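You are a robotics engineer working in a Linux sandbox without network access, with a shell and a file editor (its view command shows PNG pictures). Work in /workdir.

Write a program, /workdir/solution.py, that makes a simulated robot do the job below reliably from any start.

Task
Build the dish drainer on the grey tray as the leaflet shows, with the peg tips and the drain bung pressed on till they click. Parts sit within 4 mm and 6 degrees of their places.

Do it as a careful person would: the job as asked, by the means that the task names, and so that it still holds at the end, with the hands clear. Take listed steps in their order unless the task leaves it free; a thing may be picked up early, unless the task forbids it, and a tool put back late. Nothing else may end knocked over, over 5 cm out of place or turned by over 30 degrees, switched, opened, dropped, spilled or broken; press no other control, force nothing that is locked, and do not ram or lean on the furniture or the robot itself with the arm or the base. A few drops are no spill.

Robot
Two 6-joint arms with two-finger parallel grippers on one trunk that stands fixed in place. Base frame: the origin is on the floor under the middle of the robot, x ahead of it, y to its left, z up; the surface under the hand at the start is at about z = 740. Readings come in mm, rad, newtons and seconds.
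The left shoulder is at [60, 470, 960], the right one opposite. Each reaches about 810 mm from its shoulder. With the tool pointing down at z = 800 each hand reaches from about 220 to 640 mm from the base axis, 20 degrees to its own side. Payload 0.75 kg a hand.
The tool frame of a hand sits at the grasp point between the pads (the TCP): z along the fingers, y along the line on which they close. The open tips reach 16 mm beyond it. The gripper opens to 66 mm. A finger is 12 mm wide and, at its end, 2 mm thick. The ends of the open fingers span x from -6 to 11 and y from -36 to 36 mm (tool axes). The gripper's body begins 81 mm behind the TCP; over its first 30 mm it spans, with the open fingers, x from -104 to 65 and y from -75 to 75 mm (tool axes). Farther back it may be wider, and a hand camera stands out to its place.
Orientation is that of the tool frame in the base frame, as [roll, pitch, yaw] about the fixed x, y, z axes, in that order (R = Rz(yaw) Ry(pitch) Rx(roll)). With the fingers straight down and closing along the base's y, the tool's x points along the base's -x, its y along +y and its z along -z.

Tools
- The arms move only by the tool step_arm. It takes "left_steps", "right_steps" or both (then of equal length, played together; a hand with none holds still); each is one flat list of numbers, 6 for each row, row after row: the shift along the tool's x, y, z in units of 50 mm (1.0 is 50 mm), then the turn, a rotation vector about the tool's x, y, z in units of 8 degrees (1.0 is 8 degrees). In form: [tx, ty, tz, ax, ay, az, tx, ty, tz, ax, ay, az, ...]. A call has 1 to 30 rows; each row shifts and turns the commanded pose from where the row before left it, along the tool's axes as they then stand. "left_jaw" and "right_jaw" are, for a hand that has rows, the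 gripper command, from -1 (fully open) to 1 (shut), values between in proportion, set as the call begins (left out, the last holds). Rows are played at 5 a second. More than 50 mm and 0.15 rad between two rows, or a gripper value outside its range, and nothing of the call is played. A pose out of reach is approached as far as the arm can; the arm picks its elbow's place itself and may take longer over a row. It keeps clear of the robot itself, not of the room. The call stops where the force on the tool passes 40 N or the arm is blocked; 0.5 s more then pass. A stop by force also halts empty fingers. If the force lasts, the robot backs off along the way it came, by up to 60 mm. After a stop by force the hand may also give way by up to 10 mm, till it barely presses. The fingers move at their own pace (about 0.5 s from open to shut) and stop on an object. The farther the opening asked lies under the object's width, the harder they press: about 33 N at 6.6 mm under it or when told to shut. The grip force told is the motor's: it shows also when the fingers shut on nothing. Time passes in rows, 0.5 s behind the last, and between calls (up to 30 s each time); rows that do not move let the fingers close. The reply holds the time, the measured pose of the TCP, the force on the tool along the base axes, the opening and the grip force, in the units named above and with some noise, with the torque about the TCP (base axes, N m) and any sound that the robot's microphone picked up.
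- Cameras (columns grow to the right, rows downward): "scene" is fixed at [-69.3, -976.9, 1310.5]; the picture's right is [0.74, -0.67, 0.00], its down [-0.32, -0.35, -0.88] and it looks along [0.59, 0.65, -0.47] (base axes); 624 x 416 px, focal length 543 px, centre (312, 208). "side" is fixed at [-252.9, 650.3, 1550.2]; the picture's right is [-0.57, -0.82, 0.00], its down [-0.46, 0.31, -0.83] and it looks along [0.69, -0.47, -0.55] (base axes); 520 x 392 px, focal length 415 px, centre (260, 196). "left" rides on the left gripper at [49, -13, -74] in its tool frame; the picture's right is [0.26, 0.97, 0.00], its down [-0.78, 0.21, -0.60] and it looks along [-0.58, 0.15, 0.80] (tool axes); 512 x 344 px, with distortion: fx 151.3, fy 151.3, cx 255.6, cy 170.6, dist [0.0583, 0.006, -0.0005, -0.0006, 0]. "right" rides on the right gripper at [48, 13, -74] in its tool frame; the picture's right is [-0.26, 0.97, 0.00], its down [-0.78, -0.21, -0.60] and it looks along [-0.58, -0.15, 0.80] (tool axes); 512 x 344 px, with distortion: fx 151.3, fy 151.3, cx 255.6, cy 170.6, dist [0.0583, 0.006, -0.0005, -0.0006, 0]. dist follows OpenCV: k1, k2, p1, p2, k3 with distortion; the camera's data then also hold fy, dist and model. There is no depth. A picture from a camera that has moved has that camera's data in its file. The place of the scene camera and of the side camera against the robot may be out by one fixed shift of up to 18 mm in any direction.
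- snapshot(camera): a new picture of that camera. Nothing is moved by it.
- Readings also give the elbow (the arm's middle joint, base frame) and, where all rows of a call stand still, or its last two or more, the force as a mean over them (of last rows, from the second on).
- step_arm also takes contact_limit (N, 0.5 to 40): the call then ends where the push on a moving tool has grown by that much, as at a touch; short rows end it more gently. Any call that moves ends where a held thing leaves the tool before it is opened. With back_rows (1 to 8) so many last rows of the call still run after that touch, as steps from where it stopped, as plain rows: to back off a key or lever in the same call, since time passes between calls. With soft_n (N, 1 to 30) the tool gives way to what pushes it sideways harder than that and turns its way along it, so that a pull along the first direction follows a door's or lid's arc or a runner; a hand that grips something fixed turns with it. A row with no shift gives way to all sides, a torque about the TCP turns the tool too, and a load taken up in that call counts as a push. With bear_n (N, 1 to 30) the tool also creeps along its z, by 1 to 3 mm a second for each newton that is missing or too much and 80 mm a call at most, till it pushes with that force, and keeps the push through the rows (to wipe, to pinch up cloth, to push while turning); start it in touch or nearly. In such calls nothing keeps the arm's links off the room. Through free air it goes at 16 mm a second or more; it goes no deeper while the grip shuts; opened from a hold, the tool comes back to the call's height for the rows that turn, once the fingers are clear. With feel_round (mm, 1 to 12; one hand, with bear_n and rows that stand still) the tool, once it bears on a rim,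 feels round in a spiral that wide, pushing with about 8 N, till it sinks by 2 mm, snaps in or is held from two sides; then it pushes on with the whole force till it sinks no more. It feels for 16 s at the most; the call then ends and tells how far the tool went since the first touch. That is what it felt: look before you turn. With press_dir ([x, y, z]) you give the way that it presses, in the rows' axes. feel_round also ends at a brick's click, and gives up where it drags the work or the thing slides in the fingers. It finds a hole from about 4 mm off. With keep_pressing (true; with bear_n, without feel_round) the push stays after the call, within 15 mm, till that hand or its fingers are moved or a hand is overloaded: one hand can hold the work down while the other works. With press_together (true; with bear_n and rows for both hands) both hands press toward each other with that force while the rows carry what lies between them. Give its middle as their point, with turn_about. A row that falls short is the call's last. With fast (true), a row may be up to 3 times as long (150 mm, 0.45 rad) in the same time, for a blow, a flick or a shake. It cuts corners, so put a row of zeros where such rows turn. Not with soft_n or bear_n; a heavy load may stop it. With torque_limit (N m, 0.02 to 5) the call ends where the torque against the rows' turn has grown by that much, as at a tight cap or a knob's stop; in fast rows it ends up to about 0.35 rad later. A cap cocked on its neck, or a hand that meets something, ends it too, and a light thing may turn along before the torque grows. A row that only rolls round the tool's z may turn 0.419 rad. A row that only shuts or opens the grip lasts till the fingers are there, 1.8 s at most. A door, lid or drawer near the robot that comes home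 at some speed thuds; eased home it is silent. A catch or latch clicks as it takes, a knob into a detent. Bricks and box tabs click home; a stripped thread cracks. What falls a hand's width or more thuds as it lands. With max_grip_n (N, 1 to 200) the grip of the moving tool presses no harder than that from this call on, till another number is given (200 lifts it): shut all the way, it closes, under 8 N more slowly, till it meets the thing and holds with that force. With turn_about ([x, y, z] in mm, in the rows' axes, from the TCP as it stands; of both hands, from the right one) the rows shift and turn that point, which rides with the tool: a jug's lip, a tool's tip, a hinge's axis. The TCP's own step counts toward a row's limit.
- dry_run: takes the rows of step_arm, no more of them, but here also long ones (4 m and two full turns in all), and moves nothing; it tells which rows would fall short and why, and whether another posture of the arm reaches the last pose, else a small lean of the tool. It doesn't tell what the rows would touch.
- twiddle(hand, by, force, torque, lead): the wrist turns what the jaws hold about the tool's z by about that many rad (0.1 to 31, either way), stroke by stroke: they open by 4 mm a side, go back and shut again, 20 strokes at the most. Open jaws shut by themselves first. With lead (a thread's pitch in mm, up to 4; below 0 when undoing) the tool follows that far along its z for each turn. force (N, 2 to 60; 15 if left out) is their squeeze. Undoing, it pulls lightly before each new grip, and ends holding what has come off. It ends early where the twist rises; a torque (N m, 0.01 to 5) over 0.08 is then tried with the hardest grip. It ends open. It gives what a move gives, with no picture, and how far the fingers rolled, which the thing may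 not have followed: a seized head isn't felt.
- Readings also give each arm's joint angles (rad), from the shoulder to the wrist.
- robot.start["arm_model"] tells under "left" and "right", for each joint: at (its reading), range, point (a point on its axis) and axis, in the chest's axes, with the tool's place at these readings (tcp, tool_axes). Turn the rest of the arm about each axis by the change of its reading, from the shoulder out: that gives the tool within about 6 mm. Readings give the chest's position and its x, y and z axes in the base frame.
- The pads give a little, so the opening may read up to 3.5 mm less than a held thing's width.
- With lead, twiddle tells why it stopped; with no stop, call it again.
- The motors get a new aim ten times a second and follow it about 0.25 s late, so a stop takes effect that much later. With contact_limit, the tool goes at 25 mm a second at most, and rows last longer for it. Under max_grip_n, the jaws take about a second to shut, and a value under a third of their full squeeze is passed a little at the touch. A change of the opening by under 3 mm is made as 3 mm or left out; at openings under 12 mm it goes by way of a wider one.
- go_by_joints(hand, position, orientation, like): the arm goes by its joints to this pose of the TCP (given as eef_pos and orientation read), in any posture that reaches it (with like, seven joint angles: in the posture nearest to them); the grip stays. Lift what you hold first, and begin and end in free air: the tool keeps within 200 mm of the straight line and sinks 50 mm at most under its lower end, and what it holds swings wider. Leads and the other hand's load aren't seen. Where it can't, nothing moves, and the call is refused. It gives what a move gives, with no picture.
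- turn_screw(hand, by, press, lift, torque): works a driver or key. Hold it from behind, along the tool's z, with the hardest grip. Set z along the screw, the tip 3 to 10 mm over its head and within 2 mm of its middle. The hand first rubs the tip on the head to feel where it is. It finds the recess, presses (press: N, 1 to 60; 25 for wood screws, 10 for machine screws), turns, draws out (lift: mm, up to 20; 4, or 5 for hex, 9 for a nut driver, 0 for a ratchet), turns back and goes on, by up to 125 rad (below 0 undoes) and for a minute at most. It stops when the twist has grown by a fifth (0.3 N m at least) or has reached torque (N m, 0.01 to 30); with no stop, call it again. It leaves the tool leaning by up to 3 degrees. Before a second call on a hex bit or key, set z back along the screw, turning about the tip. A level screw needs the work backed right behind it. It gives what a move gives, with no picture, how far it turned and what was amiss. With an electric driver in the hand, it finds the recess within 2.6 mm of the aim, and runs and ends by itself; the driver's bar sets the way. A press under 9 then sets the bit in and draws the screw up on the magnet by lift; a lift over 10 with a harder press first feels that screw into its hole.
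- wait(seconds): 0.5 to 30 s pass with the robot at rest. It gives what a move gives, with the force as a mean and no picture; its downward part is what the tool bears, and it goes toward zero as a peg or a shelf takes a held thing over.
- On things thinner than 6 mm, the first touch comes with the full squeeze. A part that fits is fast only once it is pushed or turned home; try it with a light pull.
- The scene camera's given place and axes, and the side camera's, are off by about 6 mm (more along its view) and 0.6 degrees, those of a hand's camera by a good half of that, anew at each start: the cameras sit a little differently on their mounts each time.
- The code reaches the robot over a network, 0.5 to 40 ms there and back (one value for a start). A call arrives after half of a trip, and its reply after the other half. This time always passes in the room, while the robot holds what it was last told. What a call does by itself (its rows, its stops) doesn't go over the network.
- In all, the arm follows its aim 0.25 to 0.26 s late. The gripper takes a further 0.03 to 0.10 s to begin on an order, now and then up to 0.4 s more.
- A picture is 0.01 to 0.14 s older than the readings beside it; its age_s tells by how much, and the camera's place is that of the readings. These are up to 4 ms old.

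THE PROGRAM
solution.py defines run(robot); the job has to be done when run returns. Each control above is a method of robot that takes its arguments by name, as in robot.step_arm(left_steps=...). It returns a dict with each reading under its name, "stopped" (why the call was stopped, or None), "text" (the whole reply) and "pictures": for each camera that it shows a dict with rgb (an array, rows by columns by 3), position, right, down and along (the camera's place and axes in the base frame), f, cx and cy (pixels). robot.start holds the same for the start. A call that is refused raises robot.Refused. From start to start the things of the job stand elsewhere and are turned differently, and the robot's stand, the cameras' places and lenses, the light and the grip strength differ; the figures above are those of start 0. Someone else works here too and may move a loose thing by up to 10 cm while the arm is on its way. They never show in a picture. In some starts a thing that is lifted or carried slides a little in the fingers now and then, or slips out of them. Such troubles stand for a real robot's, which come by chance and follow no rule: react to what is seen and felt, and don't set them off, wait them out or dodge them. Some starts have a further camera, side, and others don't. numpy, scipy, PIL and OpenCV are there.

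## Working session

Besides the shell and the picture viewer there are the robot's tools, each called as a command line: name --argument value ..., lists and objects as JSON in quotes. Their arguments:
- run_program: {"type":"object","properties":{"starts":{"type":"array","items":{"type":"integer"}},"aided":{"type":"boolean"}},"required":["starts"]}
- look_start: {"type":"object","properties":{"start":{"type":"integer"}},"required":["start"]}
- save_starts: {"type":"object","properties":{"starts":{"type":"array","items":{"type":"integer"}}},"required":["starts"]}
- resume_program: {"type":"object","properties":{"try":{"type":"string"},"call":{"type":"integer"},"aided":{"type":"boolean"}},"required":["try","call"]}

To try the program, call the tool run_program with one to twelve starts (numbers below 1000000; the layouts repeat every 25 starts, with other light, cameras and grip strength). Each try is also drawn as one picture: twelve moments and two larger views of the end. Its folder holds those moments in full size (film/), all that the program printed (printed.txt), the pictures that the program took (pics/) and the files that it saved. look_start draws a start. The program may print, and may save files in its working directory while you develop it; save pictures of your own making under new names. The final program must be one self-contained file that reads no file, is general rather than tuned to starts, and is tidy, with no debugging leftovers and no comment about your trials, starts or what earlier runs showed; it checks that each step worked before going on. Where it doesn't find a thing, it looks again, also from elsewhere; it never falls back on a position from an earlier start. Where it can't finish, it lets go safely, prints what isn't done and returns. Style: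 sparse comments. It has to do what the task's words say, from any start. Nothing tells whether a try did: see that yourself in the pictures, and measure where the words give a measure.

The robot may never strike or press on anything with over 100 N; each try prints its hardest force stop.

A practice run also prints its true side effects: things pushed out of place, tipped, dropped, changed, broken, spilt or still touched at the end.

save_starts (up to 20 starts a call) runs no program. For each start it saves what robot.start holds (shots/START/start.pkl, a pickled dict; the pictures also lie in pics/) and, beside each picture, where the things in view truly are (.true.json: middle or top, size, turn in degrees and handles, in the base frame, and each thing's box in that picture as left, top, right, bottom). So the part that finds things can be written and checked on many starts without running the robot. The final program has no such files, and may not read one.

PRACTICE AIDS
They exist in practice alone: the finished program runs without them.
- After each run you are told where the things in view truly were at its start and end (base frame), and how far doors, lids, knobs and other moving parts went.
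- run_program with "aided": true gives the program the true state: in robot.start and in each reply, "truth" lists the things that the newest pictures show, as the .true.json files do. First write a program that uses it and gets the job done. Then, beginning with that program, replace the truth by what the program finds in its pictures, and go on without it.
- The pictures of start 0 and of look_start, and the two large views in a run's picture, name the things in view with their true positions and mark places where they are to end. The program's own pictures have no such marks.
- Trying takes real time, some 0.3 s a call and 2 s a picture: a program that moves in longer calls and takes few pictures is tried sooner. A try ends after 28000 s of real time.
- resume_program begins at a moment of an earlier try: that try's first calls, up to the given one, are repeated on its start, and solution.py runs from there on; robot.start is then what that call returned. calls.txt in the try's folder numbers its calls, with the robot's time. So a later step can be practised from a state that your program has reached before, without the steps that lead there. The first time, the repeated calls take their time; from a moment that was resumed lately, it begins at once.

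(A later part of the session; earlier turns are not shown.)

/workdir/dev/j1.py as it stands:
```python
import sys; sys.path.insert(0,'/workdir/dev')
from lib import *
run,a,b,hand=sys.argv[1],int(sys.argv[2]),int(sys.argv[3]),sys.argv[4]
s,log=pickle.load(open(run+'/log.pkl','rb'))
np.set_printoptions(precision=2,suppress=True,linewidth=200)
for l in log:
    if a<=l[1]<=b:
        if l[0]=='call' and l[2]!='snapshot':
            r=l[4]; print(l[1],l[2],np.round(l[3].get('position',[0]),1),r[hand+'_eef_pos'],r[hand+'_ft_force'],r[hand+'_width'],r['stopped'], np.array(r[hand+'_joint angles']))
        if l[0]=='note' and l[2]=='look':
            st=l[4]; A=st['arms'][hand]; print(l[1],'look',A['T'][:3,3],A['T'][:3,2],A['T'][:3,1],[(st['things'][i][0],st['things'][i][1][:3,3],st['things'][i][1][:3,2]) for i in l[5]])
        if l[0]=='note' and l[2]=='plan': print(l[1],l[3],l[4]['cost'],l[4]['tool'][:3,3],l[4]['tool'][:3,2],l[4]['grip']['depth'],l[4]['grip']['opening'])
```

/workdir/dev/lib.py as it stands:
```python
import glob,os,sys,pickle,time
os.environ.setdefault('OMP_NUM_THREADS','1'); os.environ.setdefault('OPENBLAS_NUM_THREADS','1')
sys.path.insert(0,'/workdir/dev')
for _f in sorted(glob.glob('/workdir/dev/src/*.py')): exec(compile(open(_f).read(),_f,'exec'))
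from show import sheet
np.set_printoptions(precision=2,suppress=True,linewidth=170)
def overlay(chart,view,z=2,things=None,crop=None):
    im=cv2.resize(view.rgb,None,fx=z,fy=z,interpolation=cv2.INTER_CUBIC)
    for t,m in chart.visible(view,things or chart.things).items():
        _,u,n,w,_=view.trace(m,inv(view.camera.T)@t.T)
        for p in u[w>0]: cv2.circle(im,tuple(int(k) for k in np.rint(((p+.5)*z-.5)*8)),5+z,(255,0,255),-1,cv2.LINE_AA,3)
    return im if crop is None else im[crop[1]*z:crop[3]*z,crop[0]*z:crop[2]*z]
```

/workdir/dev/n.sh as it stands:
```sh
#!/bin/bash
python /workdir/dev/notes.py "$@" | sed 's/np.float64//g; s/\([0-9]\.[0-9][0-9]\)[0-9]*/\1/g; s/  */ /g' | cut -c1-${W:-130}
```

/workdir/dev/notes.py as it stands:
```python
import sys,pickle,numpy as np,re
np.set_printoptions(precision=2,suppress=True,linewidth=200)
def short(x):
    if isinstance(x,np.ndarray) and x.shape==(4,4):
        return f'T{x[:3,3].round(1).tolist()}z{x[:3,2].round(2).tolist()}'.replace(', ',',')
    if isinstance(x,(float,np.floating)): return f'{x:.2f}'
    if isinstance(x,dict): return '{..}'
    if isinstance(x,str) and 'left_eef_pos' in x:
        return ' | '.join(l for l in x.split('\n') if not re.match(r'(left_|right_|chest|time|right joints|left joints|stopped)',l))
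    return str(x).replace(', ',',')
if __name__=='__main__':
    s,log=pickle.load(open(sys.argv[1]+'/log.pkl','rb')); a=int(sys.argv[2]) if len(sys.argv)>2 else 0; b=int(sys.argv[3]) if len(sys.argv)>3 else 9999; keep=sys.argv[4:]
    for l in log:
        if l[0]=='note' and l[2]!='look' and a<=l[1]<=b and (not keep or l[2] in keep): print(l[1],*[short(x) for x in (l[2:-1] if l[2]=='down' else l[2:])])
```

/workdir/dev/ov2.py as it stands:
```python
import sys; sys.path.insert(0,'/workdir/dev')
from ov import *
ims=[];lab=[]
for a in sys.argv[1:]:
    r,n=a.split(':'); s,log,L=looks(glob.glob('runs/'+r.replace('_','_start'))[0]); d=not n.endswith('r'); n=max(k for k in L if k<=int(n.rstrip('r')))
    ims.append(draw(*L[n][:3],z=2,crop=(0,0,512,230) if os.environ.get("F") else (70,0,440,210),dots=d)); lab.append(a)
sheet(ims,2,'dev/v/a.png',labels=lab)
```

View /workdir/dev/v/a.png

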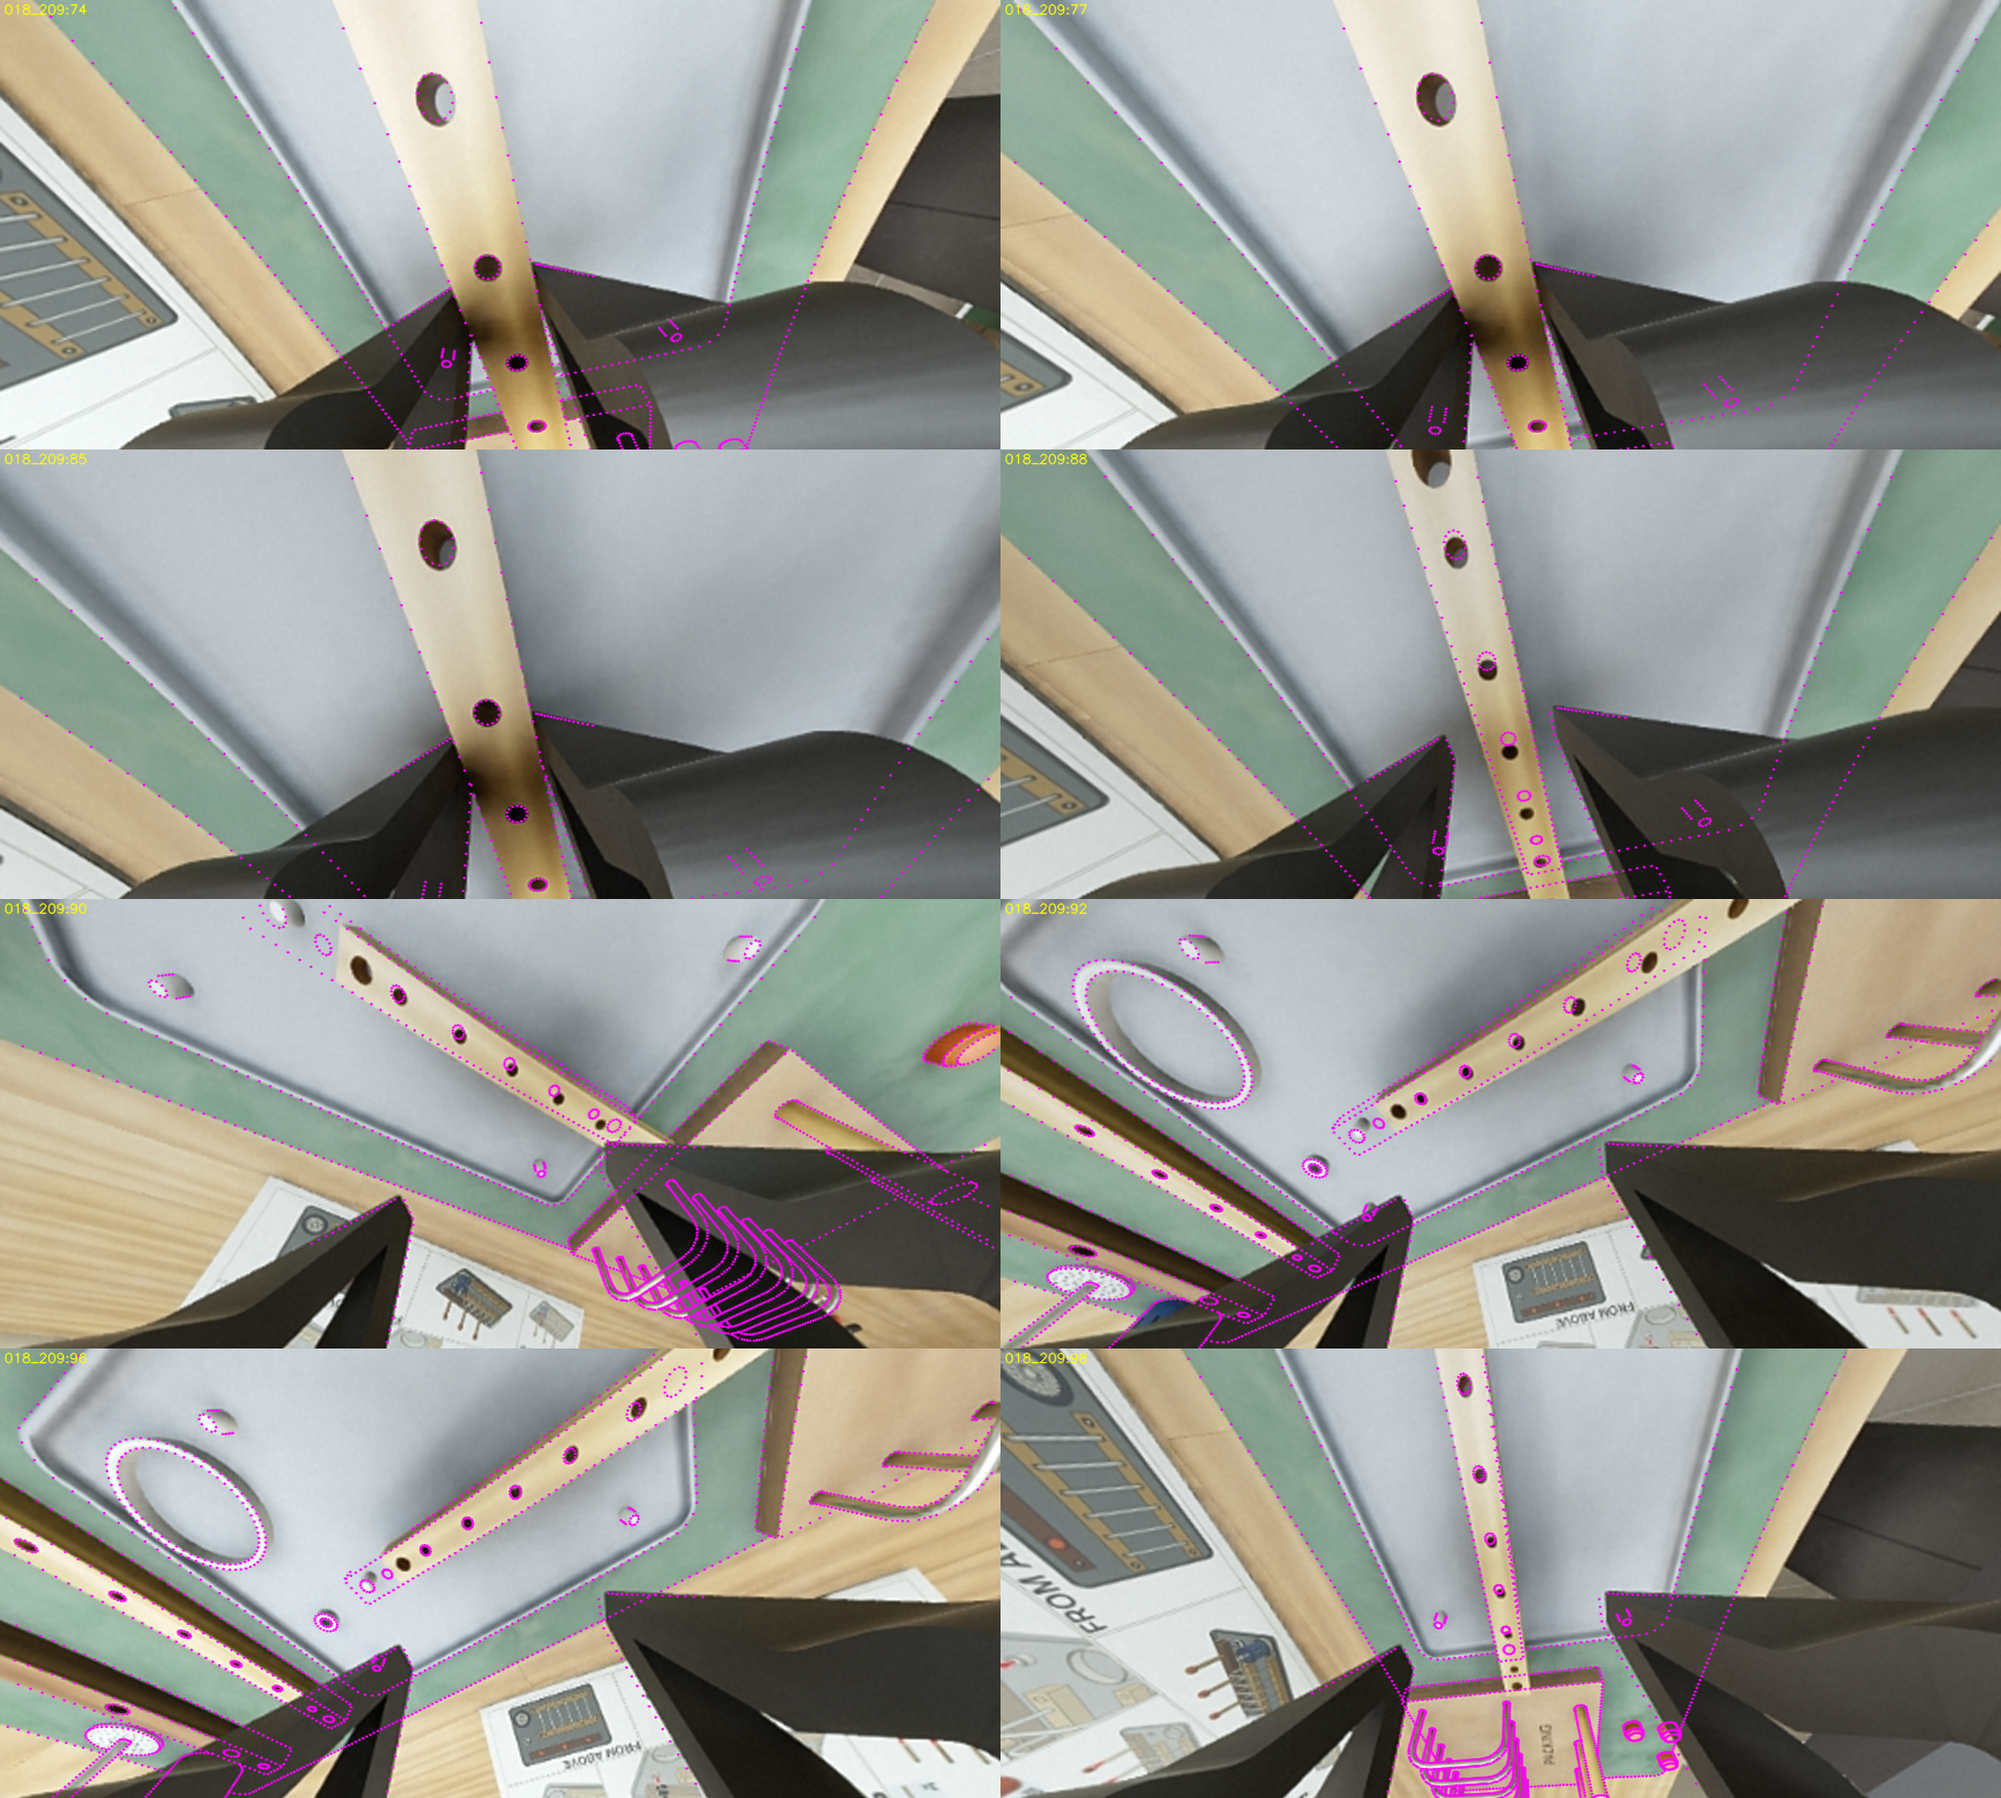

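```bash
cd /workdir && W=150 bash dev/n.sh runs/018_start204 56 340 plan setback find near down seated released rechecked side | head -70;  python dev/j1.py runs/018_start204 85 135 right | cut -c1-250 | grep  "look\|rail"; F=1 python dev/ov2.py 018_204:96 018_204:100 018_204:110 018_204:116 018_204:152 018_204:200
```

```text
56 find bung 24 0.88 T[278.5,-510.9,754.2]z[-0.67,0.74,-0.01] 2
56 plan hoop rail {..}
79 near [0. 0.] [ 0.17 0.14 19.16] 1.04
80 down 14.50 [-1.79 -0.73 14.67] [-3.1 -3.2 3.8]
81 down 11.50 [-2.33 -1.21 9.46] [-2.5 -1.5 1.6]
82 down 8.00 [-2.01 -0.68 7.16] [ 0.7 -0.5 1. ]
83 down 3.00 [-1.79 -0.59 1.64] [-0.3 -0.4 0.8]
84 down -0.50 [-1.36 -0.15 0.22] [-1.3 -1.9 5.8]
85 seated hoop rail [-0.57 -1.76 0.72] True 1.07
88 released hoop rail [-0.03 -0.09 -0.01] 1.11 130.96 False
88 plan hoop rail {..}
118 plan hoop rail {..}
135 plan hoop rail {..}
149 near [0. 0.] [-0.06 -0.23 19.41] 0.37
150 down 14.50 [ 0.16 -0.14 19.3 ] [-1.7 -0.8 12.7]
159 near [0. 0.] [ 0. -0.08 19.75] 0.42
160 down 14.50 [-0. -0.19 19.36] [-3. -3.9 11.6]
161 side [ 221.7 -105.35 924.67]
171 near [-0.67 -1.45] [-0.8 -1.39 20.15] 0.73
172 down 14.50 [-0.68 -1.74 14.55] [1.7 1.6 3.5]
173 down 11.50 [-0.66 -1.46 12.43] [0.3 0.8 6.3]
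174 down 8.00 [-0.41 -1.36 12.33] [-1.6 -1.9 12.3]
181 near [0.67 1.45] [ 0.98 1.42 19.68] 0.76
182 down 14.50 [ 1. 1.53 15.06] [1. 2.1 4. ]
183 down 11.50 [ 0.92 1.61 13.06] [1. 0.7 6.6]
184 down 8.00 [ 1.17 1.7 12.94] [-1.7 -1.2 14.4]
191 near [ 0.93 -1.3 ] [ 1. -1.48 19.98] 0.81
192 down 14.50 [ 0.99 -1.2 15.26] [1.4 1. 4. ]
193 down 11.50 [ 0.71 -1.98 13.39] [-0.5 -1.6 6.1]
194 down 8.00 [ 0.81 -1.98 13.28] [-1.6 -2.1 12.8]
200 near [-0.93 1.3 ] [-0.98 0.91 19.06] 0.84
201 down 14.50 [-1.4 0.97 14.84] [1.3 1.7 2.8]
202 down 11.50 [-0.95 1.34 13.23] [0.7 1.1 5.1]
203 down 8.00 [-0.69 1.3 13.03] [-1.9 -1.3 12.4]
215 near [-1.59 -0.15] [-1.75 -0.17 19.81] 0.87
216 down 14.50 [-1.64 -0.21 15.07] [1.1 0.6 4. ]
217 down 11.50 [-1.53 -0.12 13.66] [ 0.6 0.2 10.2]
218 down 8.00 [-1.19 -0.05 13.55] [-2.5 -1.8 14.8]
224 near [1.59 0.15] [ 1.88 -0.12 19.13] 0.86
225 down 14.50 [ 1.99 0.42 14.92] [1. 2.3 2.8]
226 down 11.50 [ 2.06 0.27 13.69] [2.3 2.2 8. ]
227 down 8.00 [ 2.31 0.28 13.49] [-0.5 -0.9 15.8]
227 setback the hoop rail did not go in
231 plan hoop rail {..}
242 near [0. 0.] [-0.02 0.26 2.16] 0.11
243 down -0.50 [-0.79 1.17 -0.81] [1.5 0.4 1.7]
246 plan hoop rail {..}
265 near [0. 0.] [ 0.08 0.26 19.45] 0.53
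266 down 14.50 [-0.87 -0.55 17.44] [-1.7 -1.6 8. ]
277 near [0. 0.] [-0.66 0.31 19.63] 0.53
278 down 14.50 [-0.19 0.34 17.42] [ 0.7 -0.7 9.5]
279 side [306.77 -51.63 868.92]
289 near [-0.36 -1.56] [-0.44 -1.55 19.33] 0.78
290 down 14.50 [-1.72 -1.81 15.31] [-1.1 -2. 5.1]
291 down 11.50 [-1.62 -1.81 15.21] [-1.7 -2.4 9.4]
297 near [0.36 1.56] [ 0.08 1.91 19.17] 0.80
298 down 14.50 [-0.5 1.79 15.26] [1.8 1. 3.4]
299 down 11.50 [-0.36 1.93 14.04] [ 0.9 -0.6 10.6]
300 down 8.00 [ 0.25 2.49 13.94] [-1.7 -2.1 13.9]
306 near [ 1.17 -1.09] [ 1.26 -1.48 19.07] 0.85
307 down 14.50 [ 0.64 -1.35 15.05] [2.1 1.4 4.1]
308 down 11.50 [ 1.13 -0.98 14.73] [ 0. 0.1 11.7]
314 near [-1.17 1.09] [-1.54 1.12 19.69] 0.85
315 down 14.50 [-2.21 0.81 15.19] [-0.6 -0.2 7.3]
316 down 11.50 [-1.79 1.13 15.08] [-2.4 -1.5 11.5]
322 near [-1.53 -0.47] [-1.49 -0.11 19.89] 0.88
323 down 14.50 [-1.93 0.2 16.26] [0.4 0.1 8.9]
324 down 11.50 [-1.49 0.64 16.16] [-2.2 -1.9 12.4]
332 near [1.53 0.47] [ 1.54 0.55 19.32] 0.92
333 down 14.50 [ 1.25 0.33 16.2 ] [ 0.2 -1.2 7.3]
85 look [ 479.81 -179.24  777.52] [-0.   -0.01 -1.  ] [-1.    0.02  0.  ] [('tray', array([ 460.8 , -212.01,  752.49]), array([-0.,  0.,  1.])), ('hoop rail', array([ 480.57, -177.96,  758.18]), array([0.  , 0.01, 1.  ]))]
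88 look [ 479.99 -178.29  820.22] [-0.01 -0.01 -1.  ] [-1.    0.01  0.  ] [('tray', array([ 460.37, -212.98,  752.61]), array([-0.,  0.,  1.]))]
88 hoop rail 12.559677805228022 [ 460.96 -417.33  772.88] [ 0. -0. -1.] 9 35.0
90 look [ 460.37 -418.55  872.37] [-0. -0. -1.] [ 0.  1. -0.] []
92 look [ 461.72 -416.2   817.29] [-0. -0. -1.] [ 0.01  1.   -0.  ] [('hoop rail', array([ 460.91, -406.22,  763.89]), array([-0.01, -1.  ,  0.  ]))]
94 look [ 460.01 -416.39  784.26] [-0. -0. -1.] [ 0.01  1.   -0.  ] [('hoop rail', array([ 460.84, -406.17,  763.98]), array([-0.01, -1.  ,  0.  ]))]
100 look [ 458.91 -417.55  803.15] [-0.01 -0.   -1.  ] [ 0.01  1.   -0.  ] [('hoop rail', array([ 459.7 , -407.17,  795.8 ]), array([-0.01, -1.  , -0.01]))]
102 look [329.26 -22.37 946.52] [ 0.9  -0.19 -0.39] [-0.39  0.03 -0.92] [('hoop rail', array([332.43, -22.87, 933.9 ]), array([ 0.4 , -0.03,  0.91]))]
105 look [329.58 -19.24 949.08] [ 0.9  -0.19 -0.39] [-0.39  0.03 -0.92] [('hoop rail', array([332.76, -19.7 , 936.47]), array([ 0.4 , -0.03,  0.92]))]
107 look [329.5  -19.15 949.45] [ 0.9  -0.19 -0.39] [-0.39  0.03 -0.92] [('hoop rail', array([332.68, -19.59, 936.85]), array([ 0.4 , -0.03,  0.92]))]
109 look [329.52 -19.08 949.77] [ 0.9  -0.19 -0.39] [-0.39  0.03 -0.92] [('hoop rail', array([332.7 , -19.5 , 937.19]), array([ 0.4 , -0.03,  0.92]))]
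116 look [289.08 -10.09 968.32] [ 0.91 -0.19 -0.38] [-0.38  0.03 -0.92] [('hoop rail', array([333.88, -17.87, 936.63]), array([ 0.41, -0.04,  0.91]))]
118 hoop rail 4.884838035360812 [349.49  21.73 956.32] [-0.41 -0.67 -0.62] 17.5 35.0
120 look [ 299.8  -469.19 1057.68] [-0.  0. -1.] [-0.01  1.    0.  ] [('hoop rail', array([343.29, -13.86, 921.88]), array([-0.05, -0.24,  0.97]))]
123 look [344.52 -38.59 980.68] [ 0.    0.49 -0.87] [0.99 0.13 0.08] [('hoop rail', array([341.98, -15.17, 923.97]), array([-0.05, -0.24,  0.97]))]
125 look [343.61 -43.34 984.34] [ 0.02  0.48 -0.88] [0.99 0.13 0.09] [('hoop rail', array([341.95, -15.21, 924.21]), array([-0.05, -0.24,  0.97]))]
127 look [342.52 -29.21 951.76] [ 0.01  0.48 -0.88] [0.99 0.13 0.08] [('hoop rail', array([341.84, -15.02, 924.39]), array([-0.05, -0.24,  0.97]))]
134 look [342.52 -23.2  942.42] [ 0.01  0.48 -0.88] [0.99 0.13 0.08] [('hoop rail', array([343.09, -16.84, 925.61]), array([-0.05, -0.24,  0.97]))]
135 hoop rail 0.6683517508162906 [341.06 -22.17 942.67] [ 0.01  0.48 -0.88] 9 35.0
```

View /workdir/dev/v/a.png

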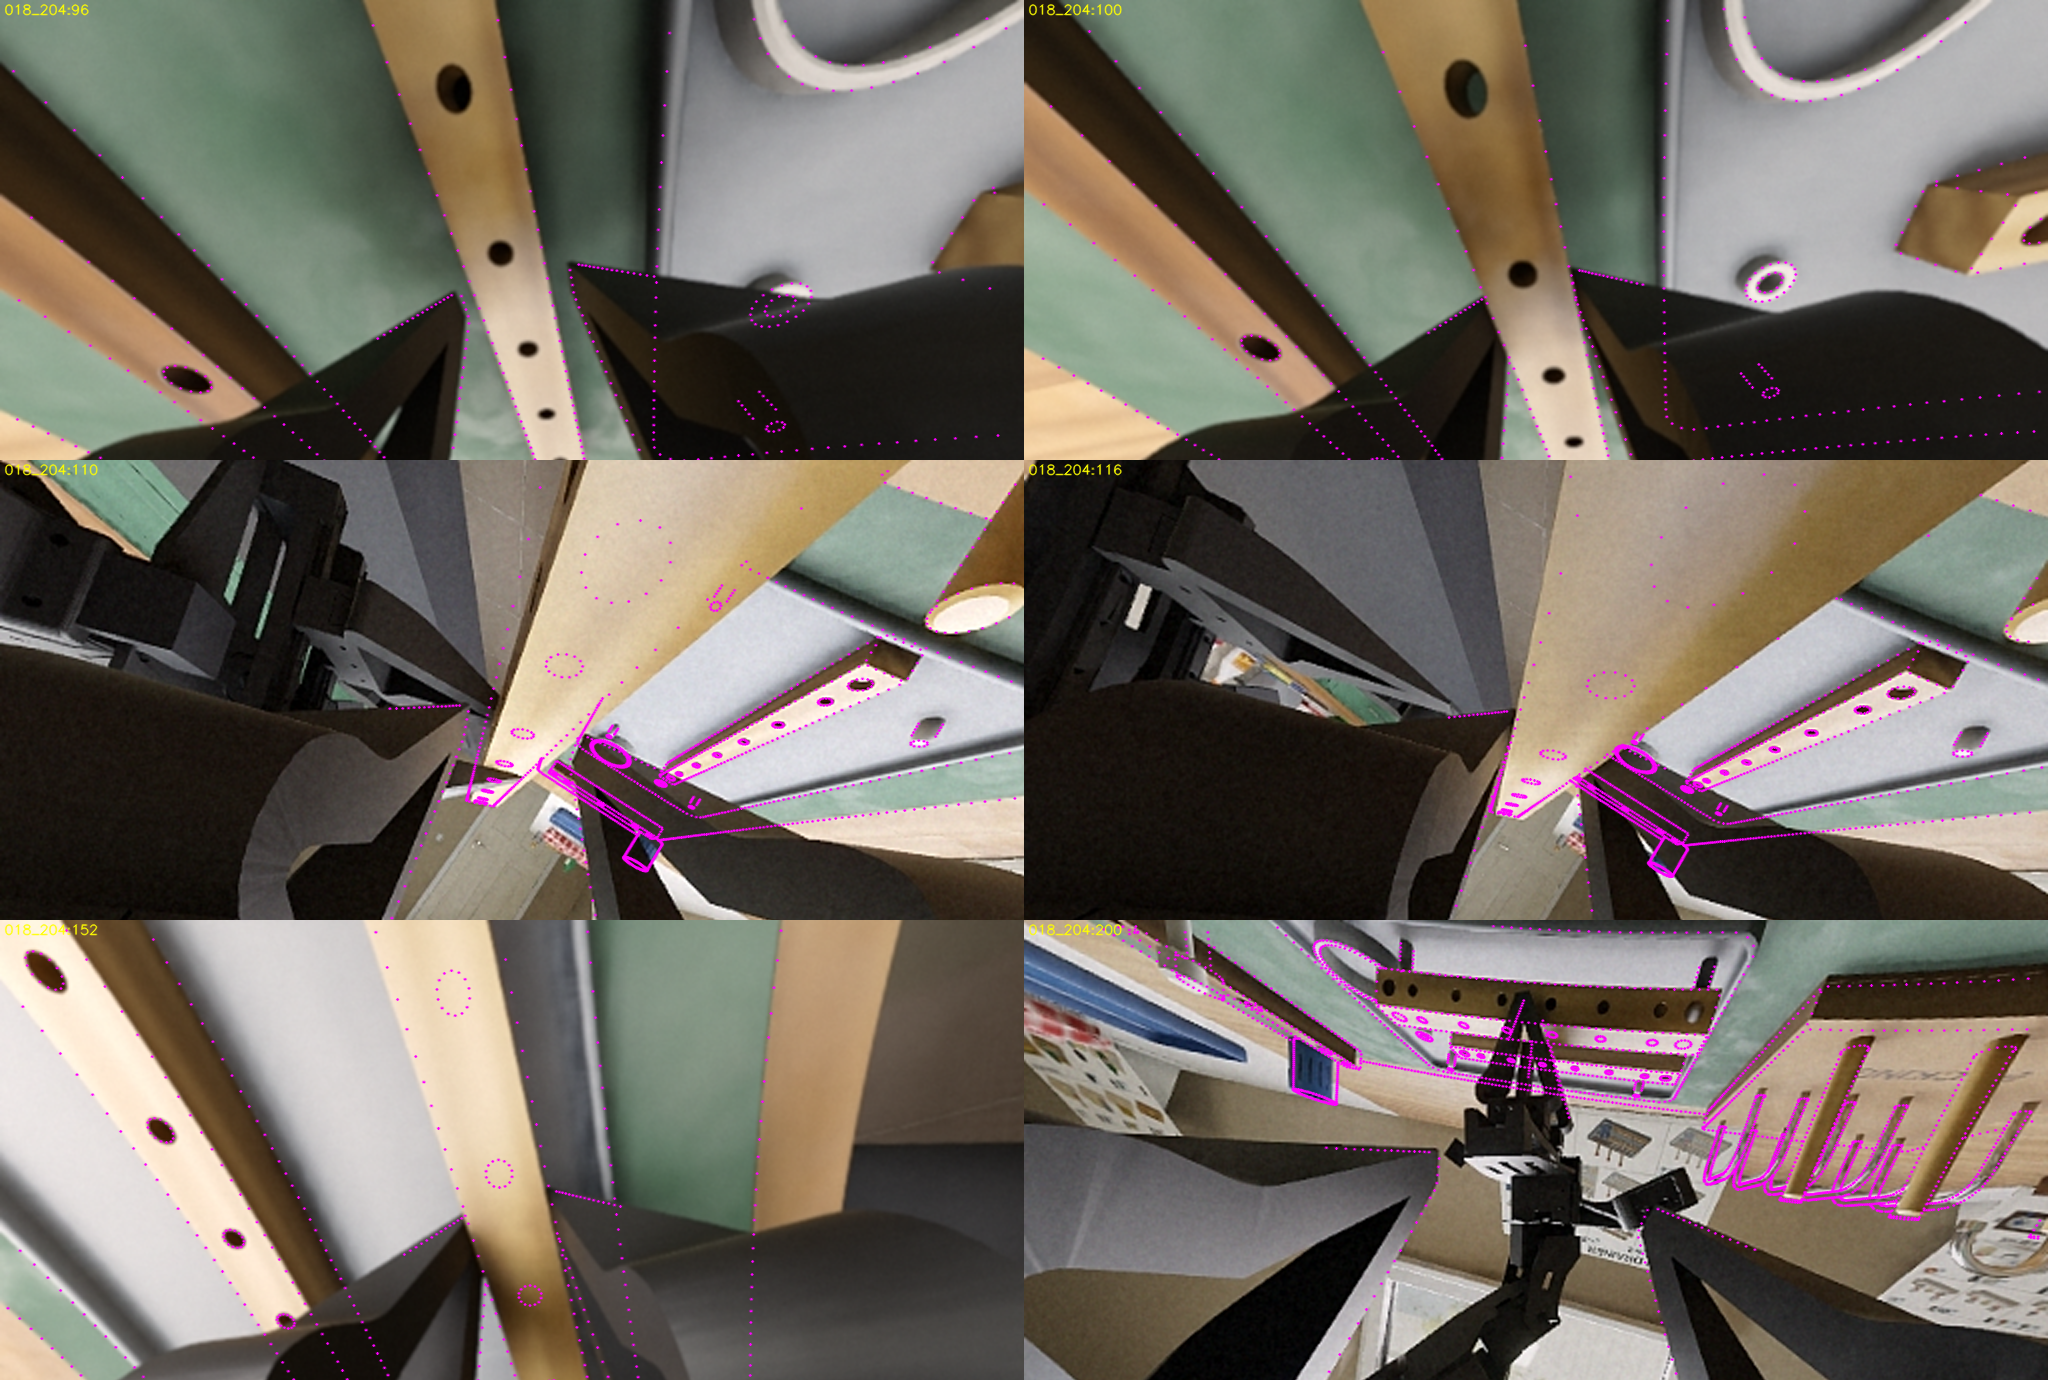

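```bash
cd /workdir && cat dev/s3.py | head -50; cat dev/ov.py; W=150 bash dev/n.sh runs/018_start204 0 56 find; W=150 bash dev/n.sh runs/018_start208 100 330 plan setback find near down seated released rechecked side | head -70
```

```text
"""Survey offline + phantom scores."""
from rp import *
def survey(run):
    r=Replay(run,60); w=Builder(r); out=[]; M=[]
    def confirm(t,v): t.lost=False; return True
    w.confirm=confirm; w.locate=lambda t:False
    _f=w.find
    def find(t,m,*a):
        q=_f(t,m,*a); M.append(m); out.append(f"{t.kind[:5]}:{q:.2f}({t.T[0,3]:.0f},{t.T[1,3]:.0f},{t.T[2,3]-w.mat.T[2,3]:.0f})"+f"@{np.degrees(np.arccos(t.T[2,2].clip(-1,1))):.0f}"*int(t.T[2,2]<.995)); return q
    w.find=find; t0=time.time()
    try:
        w.survey(); out.append('\n      phantoms'); m=M[-1]
        for k in LOOSE: t=w.unseen(k); find(t,m); w.things.remove(t)
    except End as e: out.append(f'end {e}')
    print(run[5:].replace('start',''),*out,f'| {time.time()-t0:.0f}s',flush=True); return w
if __name__=='__main__':
    for run in sys.argv[1:]: survey('runs/'+run)
import sys; sys.path.insert(0,'/workdir/dev')
from lib import *
def loadlog(run):
    s,log=pickle.load(open(run+'/log.pkl','rb')); F=[f for f in sorted(glob.glob(run+'/pics/*.png'),key=lambda f:int(os.path.basename(f).split('_')[0])) if '/000_' not in f]
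    for l in log:
        for p in (l[4].get('pictures') or {}).values() if l[0]=='call' else ():
            if isinstance(p['rgb'],int): p['rgb']=F[p['rgb']]
    return s,log
def looks(run):
    s,log=loadlog(run); pic=None; out={}
    for l in log:
        if l[0]=='call' and l[4].get('pictures'): pic=list(l[4]['pictures'].values())[0]
        if l[0]=='note' and l[2]=='look': out[l[1]]=(pic,l[3],l[4],l[5])
    return s,log,out
def decode(pic): return {**pic,'rgb':cv2.imread(pic['rgb'])[...,::-1].copy() if isinstance(pic['rgb'],str) else cv2.imdecode(pic['rgb'],1)}
def draw(pic,hand,st,z=2,crop=(80,0,440,220),dots=True):
    c=Chart(); v=View(decode(pic),SimpleNamespace(T=st['arms'][hand]['camera']))
    for k,T,m,sh in st['things']:
        t=Thing(c,k,None,T,[1]*6); t.margin=1.5 if 'finger' in k else -.3
    im=cv2.resize(v.rgb,None,fx=z,fy=z,interpolation=cv2.INTER_CUBIC)
    if dots:
      for t,m in c.visible(v,c.things).items():
        _,u,n,w,_=v.trace(m,inv(v.camera.T)@t.T)
        for p in u[w>0]: cv2.circle(im,tuple(int(k) for k in np.rint(((p+.5)*z-.5)*8)),4+z,(255,0,255),-1,cv2.LINE_AA,3)
    return im[crop[1]*z:crop[3]*z,crop[0]*z:crop[2]*z]
if __name__=='__main__':
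    s,log,L=looks(sys.argv[1]); ns=[max(k for k in L if k<=int(a.rstrip('r'))) for a in sys.argv[2:]]
    sheet([draw(*L[n][:3],dots=not a.endswith('r')) for n,a in zip(ns,sys.argv[2:])],2 if len(ns)<7 else 3,'dev/v/a.png',labels=ns)
39 find tray 15 0.88 T[463.9,-211.7,751.3]z[-0.0,-0.0,1.0] 16
39 find cup 16 0.86 T[616.0,-627.2,751.9]z[-0.01,0.02,1.0] 16
39 find strainer 17 0.93 T[305.8,-351.7,751.8]z[-0.0,0.0,1.0] 16
39 find peg rail 18 0.98 T[460.0,-531.2,752.0]z[0.0,0.0,1.0] 16
39 find hoop rail 19 0.98 T[461.5,-407.1,763.1]z[-0.01,-1.0,0.0] 16
39 find hoop rail 20 0.95 T[460.1,-474.0,753.0]z[0.0,0.03,1.0] 16
39 find tip 21 1.01 T[314.0,197.0,751.8]z[0.0,-0.0,1.0] 16
43 find tip 21 0.97 T[313.1,196.9,751.7]z[-0.0,0.0,1.0] 2
43 find tip 22 1.00 T[328.8,72.6,751.8]z[-0.0,0.0,1.0] 16
47 find tip 22 0.96 T[328.0,73.0,751.1]z[-0.0,0.01,1.0] 2
47 find tip 23 0.98 T[319.7,-21.0,751.9]z[-0.0,-0.0,1.0] 16
52 find tip 23 0.92 T[319.7,-20.8,752.8]z[-0.03,-0.01,1.0] 2
52 find bung 24 0.98 T[278.2,-511.1,753.8]z[-0.68,0.73,-0.01] 16
56 find bung 24 0.88 T[278.5,-510.9,754.2]z[-0.67,0.74,-0.01] 2
114 find tip 23 0.86 T[334.9,217.9,754.1]z[0.02,-0.03,1.0] 25
118 find tip 23 0.97 T[334.9,217.5,752.6]z[-0.0,0.02,1.0] 2
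118 plan hoop rail {..}
142 near [0. 0.] [ 0.01 0.34 19.64] 1.02
143 down 14.50 [ 0.39 0.06 15.74] [2.8 0.5 2.3]
144 down 11.50 [ 1.28 -0.21 12.23] [2.4 1.8 2.3]
145 down 8.00 [ 1.15 -0.27 8.82] [2.5 1.9 1.7]
146 down 3.00 [1.11 0.02 3.92] [2.5 2.4 1.9]
147 down -0.50 [ 1.2 -0.18 1.91] [2.2 0.2 3.8]
148 seated hoop rail [-0.51 1.23 0.93] True 1.05
151 released hoop rail [-0.18 0.2 -0.03] 1.10 130.22 False
151 plan hoop rail {..}
172 near [0. 0.] [-0.21 0. 19.34] 1.01
173 down 14.50 [-0.36 -0.7 14.83] [ 1.9 -0.8 2.4]
174 down 11.50 [-1.24 -1.03 10.23] [ 0.7 -0.9 1.9]
175 down 8.00 [-1.46 -0.82 6.63] [0.6 0.2 2.1]
176 down 3.00 [-1.28 -0.82 1.93] [ 0.1 -0.6 2.6]
177 down -0.50 [-1.18 -0.67 1.83] [-1. -3.2 10.4]
178 seated hoop rail [-0.6 -0.16 0.93] True 1.01
181 released hoop rail [-0.31 0.08 0.08] 1.03 130.41 False
181 plan peg rail {..}
202 near [0. 0.] [-0.05 -0.21 19.01] 0.98
203 down 14.50 [-0.31 1.22 17.4 ] [2.5 0.9 4.9]
210 near [0. 0.] [-0.26 -0.36 19.44] 0.99
211 down 14.50 [ 0.18 0.62 17.33] [-3. -3.1 4.7]
212 side [425.51 -99.14 848.89]
226 near [0.73 1.42] [ 0.96 1.6 19.4 ] 0.77
227 down 14.50 [ 0.8 1.82 16.2 ] [-7. -4.3 4.9]
228 down 11.50 [ 0.8 1.82 16.2 ] [-3.5 -2.6 7.3]
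234 near [-0.73 -1.42] [-1.13 -1.6 19.77] 0.76
235 down 14.50 [-0.7 -0.96 16.65] [1.5 0.7 4.9]
236 down 11.50 [-0.01 -0.26 16.45] [-2. -2.4 6.9]
242 near [-0.87 1.34] [-0.52 1.55 19.47] 0.75
243 down 14.50 [-1.68 1.73 16.84] [-3.3 -2.8 4.5]
255 near [ 0.87 -1.34] [ 1.4 -1.71 19.39] 0.79
256 down 14.50 [-0.9 -2.23 14.44] [-4.2 -3. 3.2]
257 down 11.50 [-0.34 -1.65 14.35] [-6.8 -4. 5.6]
263 near [1.6 0.08] [ 1.34 0.08 19.59] 0.95
264 down 14.50 [ 0.98 0.06 16.07] [-3.2 -3. 5. ]
265 down 11.50 [ 1.16 0.06 15.86] [-9. -5.6 8.7]
273 near [-1.6 -0.08] [-1.41 0.19 19.99] 0.81
274 down 14.50 [-2.04 0.02 16.77] [-4.3 -2.5 5.3]
274 setback the peg rail did not go in
278 plan peg rail {..}
289 near [0. 0.] [-0.02 -0.12 2.54] 0.67
290 down -0.50 [-0.13 0.28 0.74] [ 2.3 -2.1 9.8]
293 plan peg rail {..}
312 near [0. 0.] [-0.12 0.25 19.68] 0.83
313 down 14.50 [ 0.18 0.06 14.86] [ 1.1 -0.9 1.6]
314 down 11.50 [-0.14 -0.24 10.25] [2.5 1.3 1. ]
315 down 8.00 [-0.41 -0.58 6.69] [-0.8 -0.5 0.7]
316 down 3.00 [-0.15 -0.24 1.5 ] [1.1 0.7 1.6]
317 down -0.50 [-0.12 -0.22 0.52] [ 0.2 -1.4 4.2]
318 seated peg rail [ 0.05 1.39 -0.94] True 0.91
321 released peg rail [ 0.01 0.09 -0.01] 1.02 130.39 False
321 plan hoop {..}
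```

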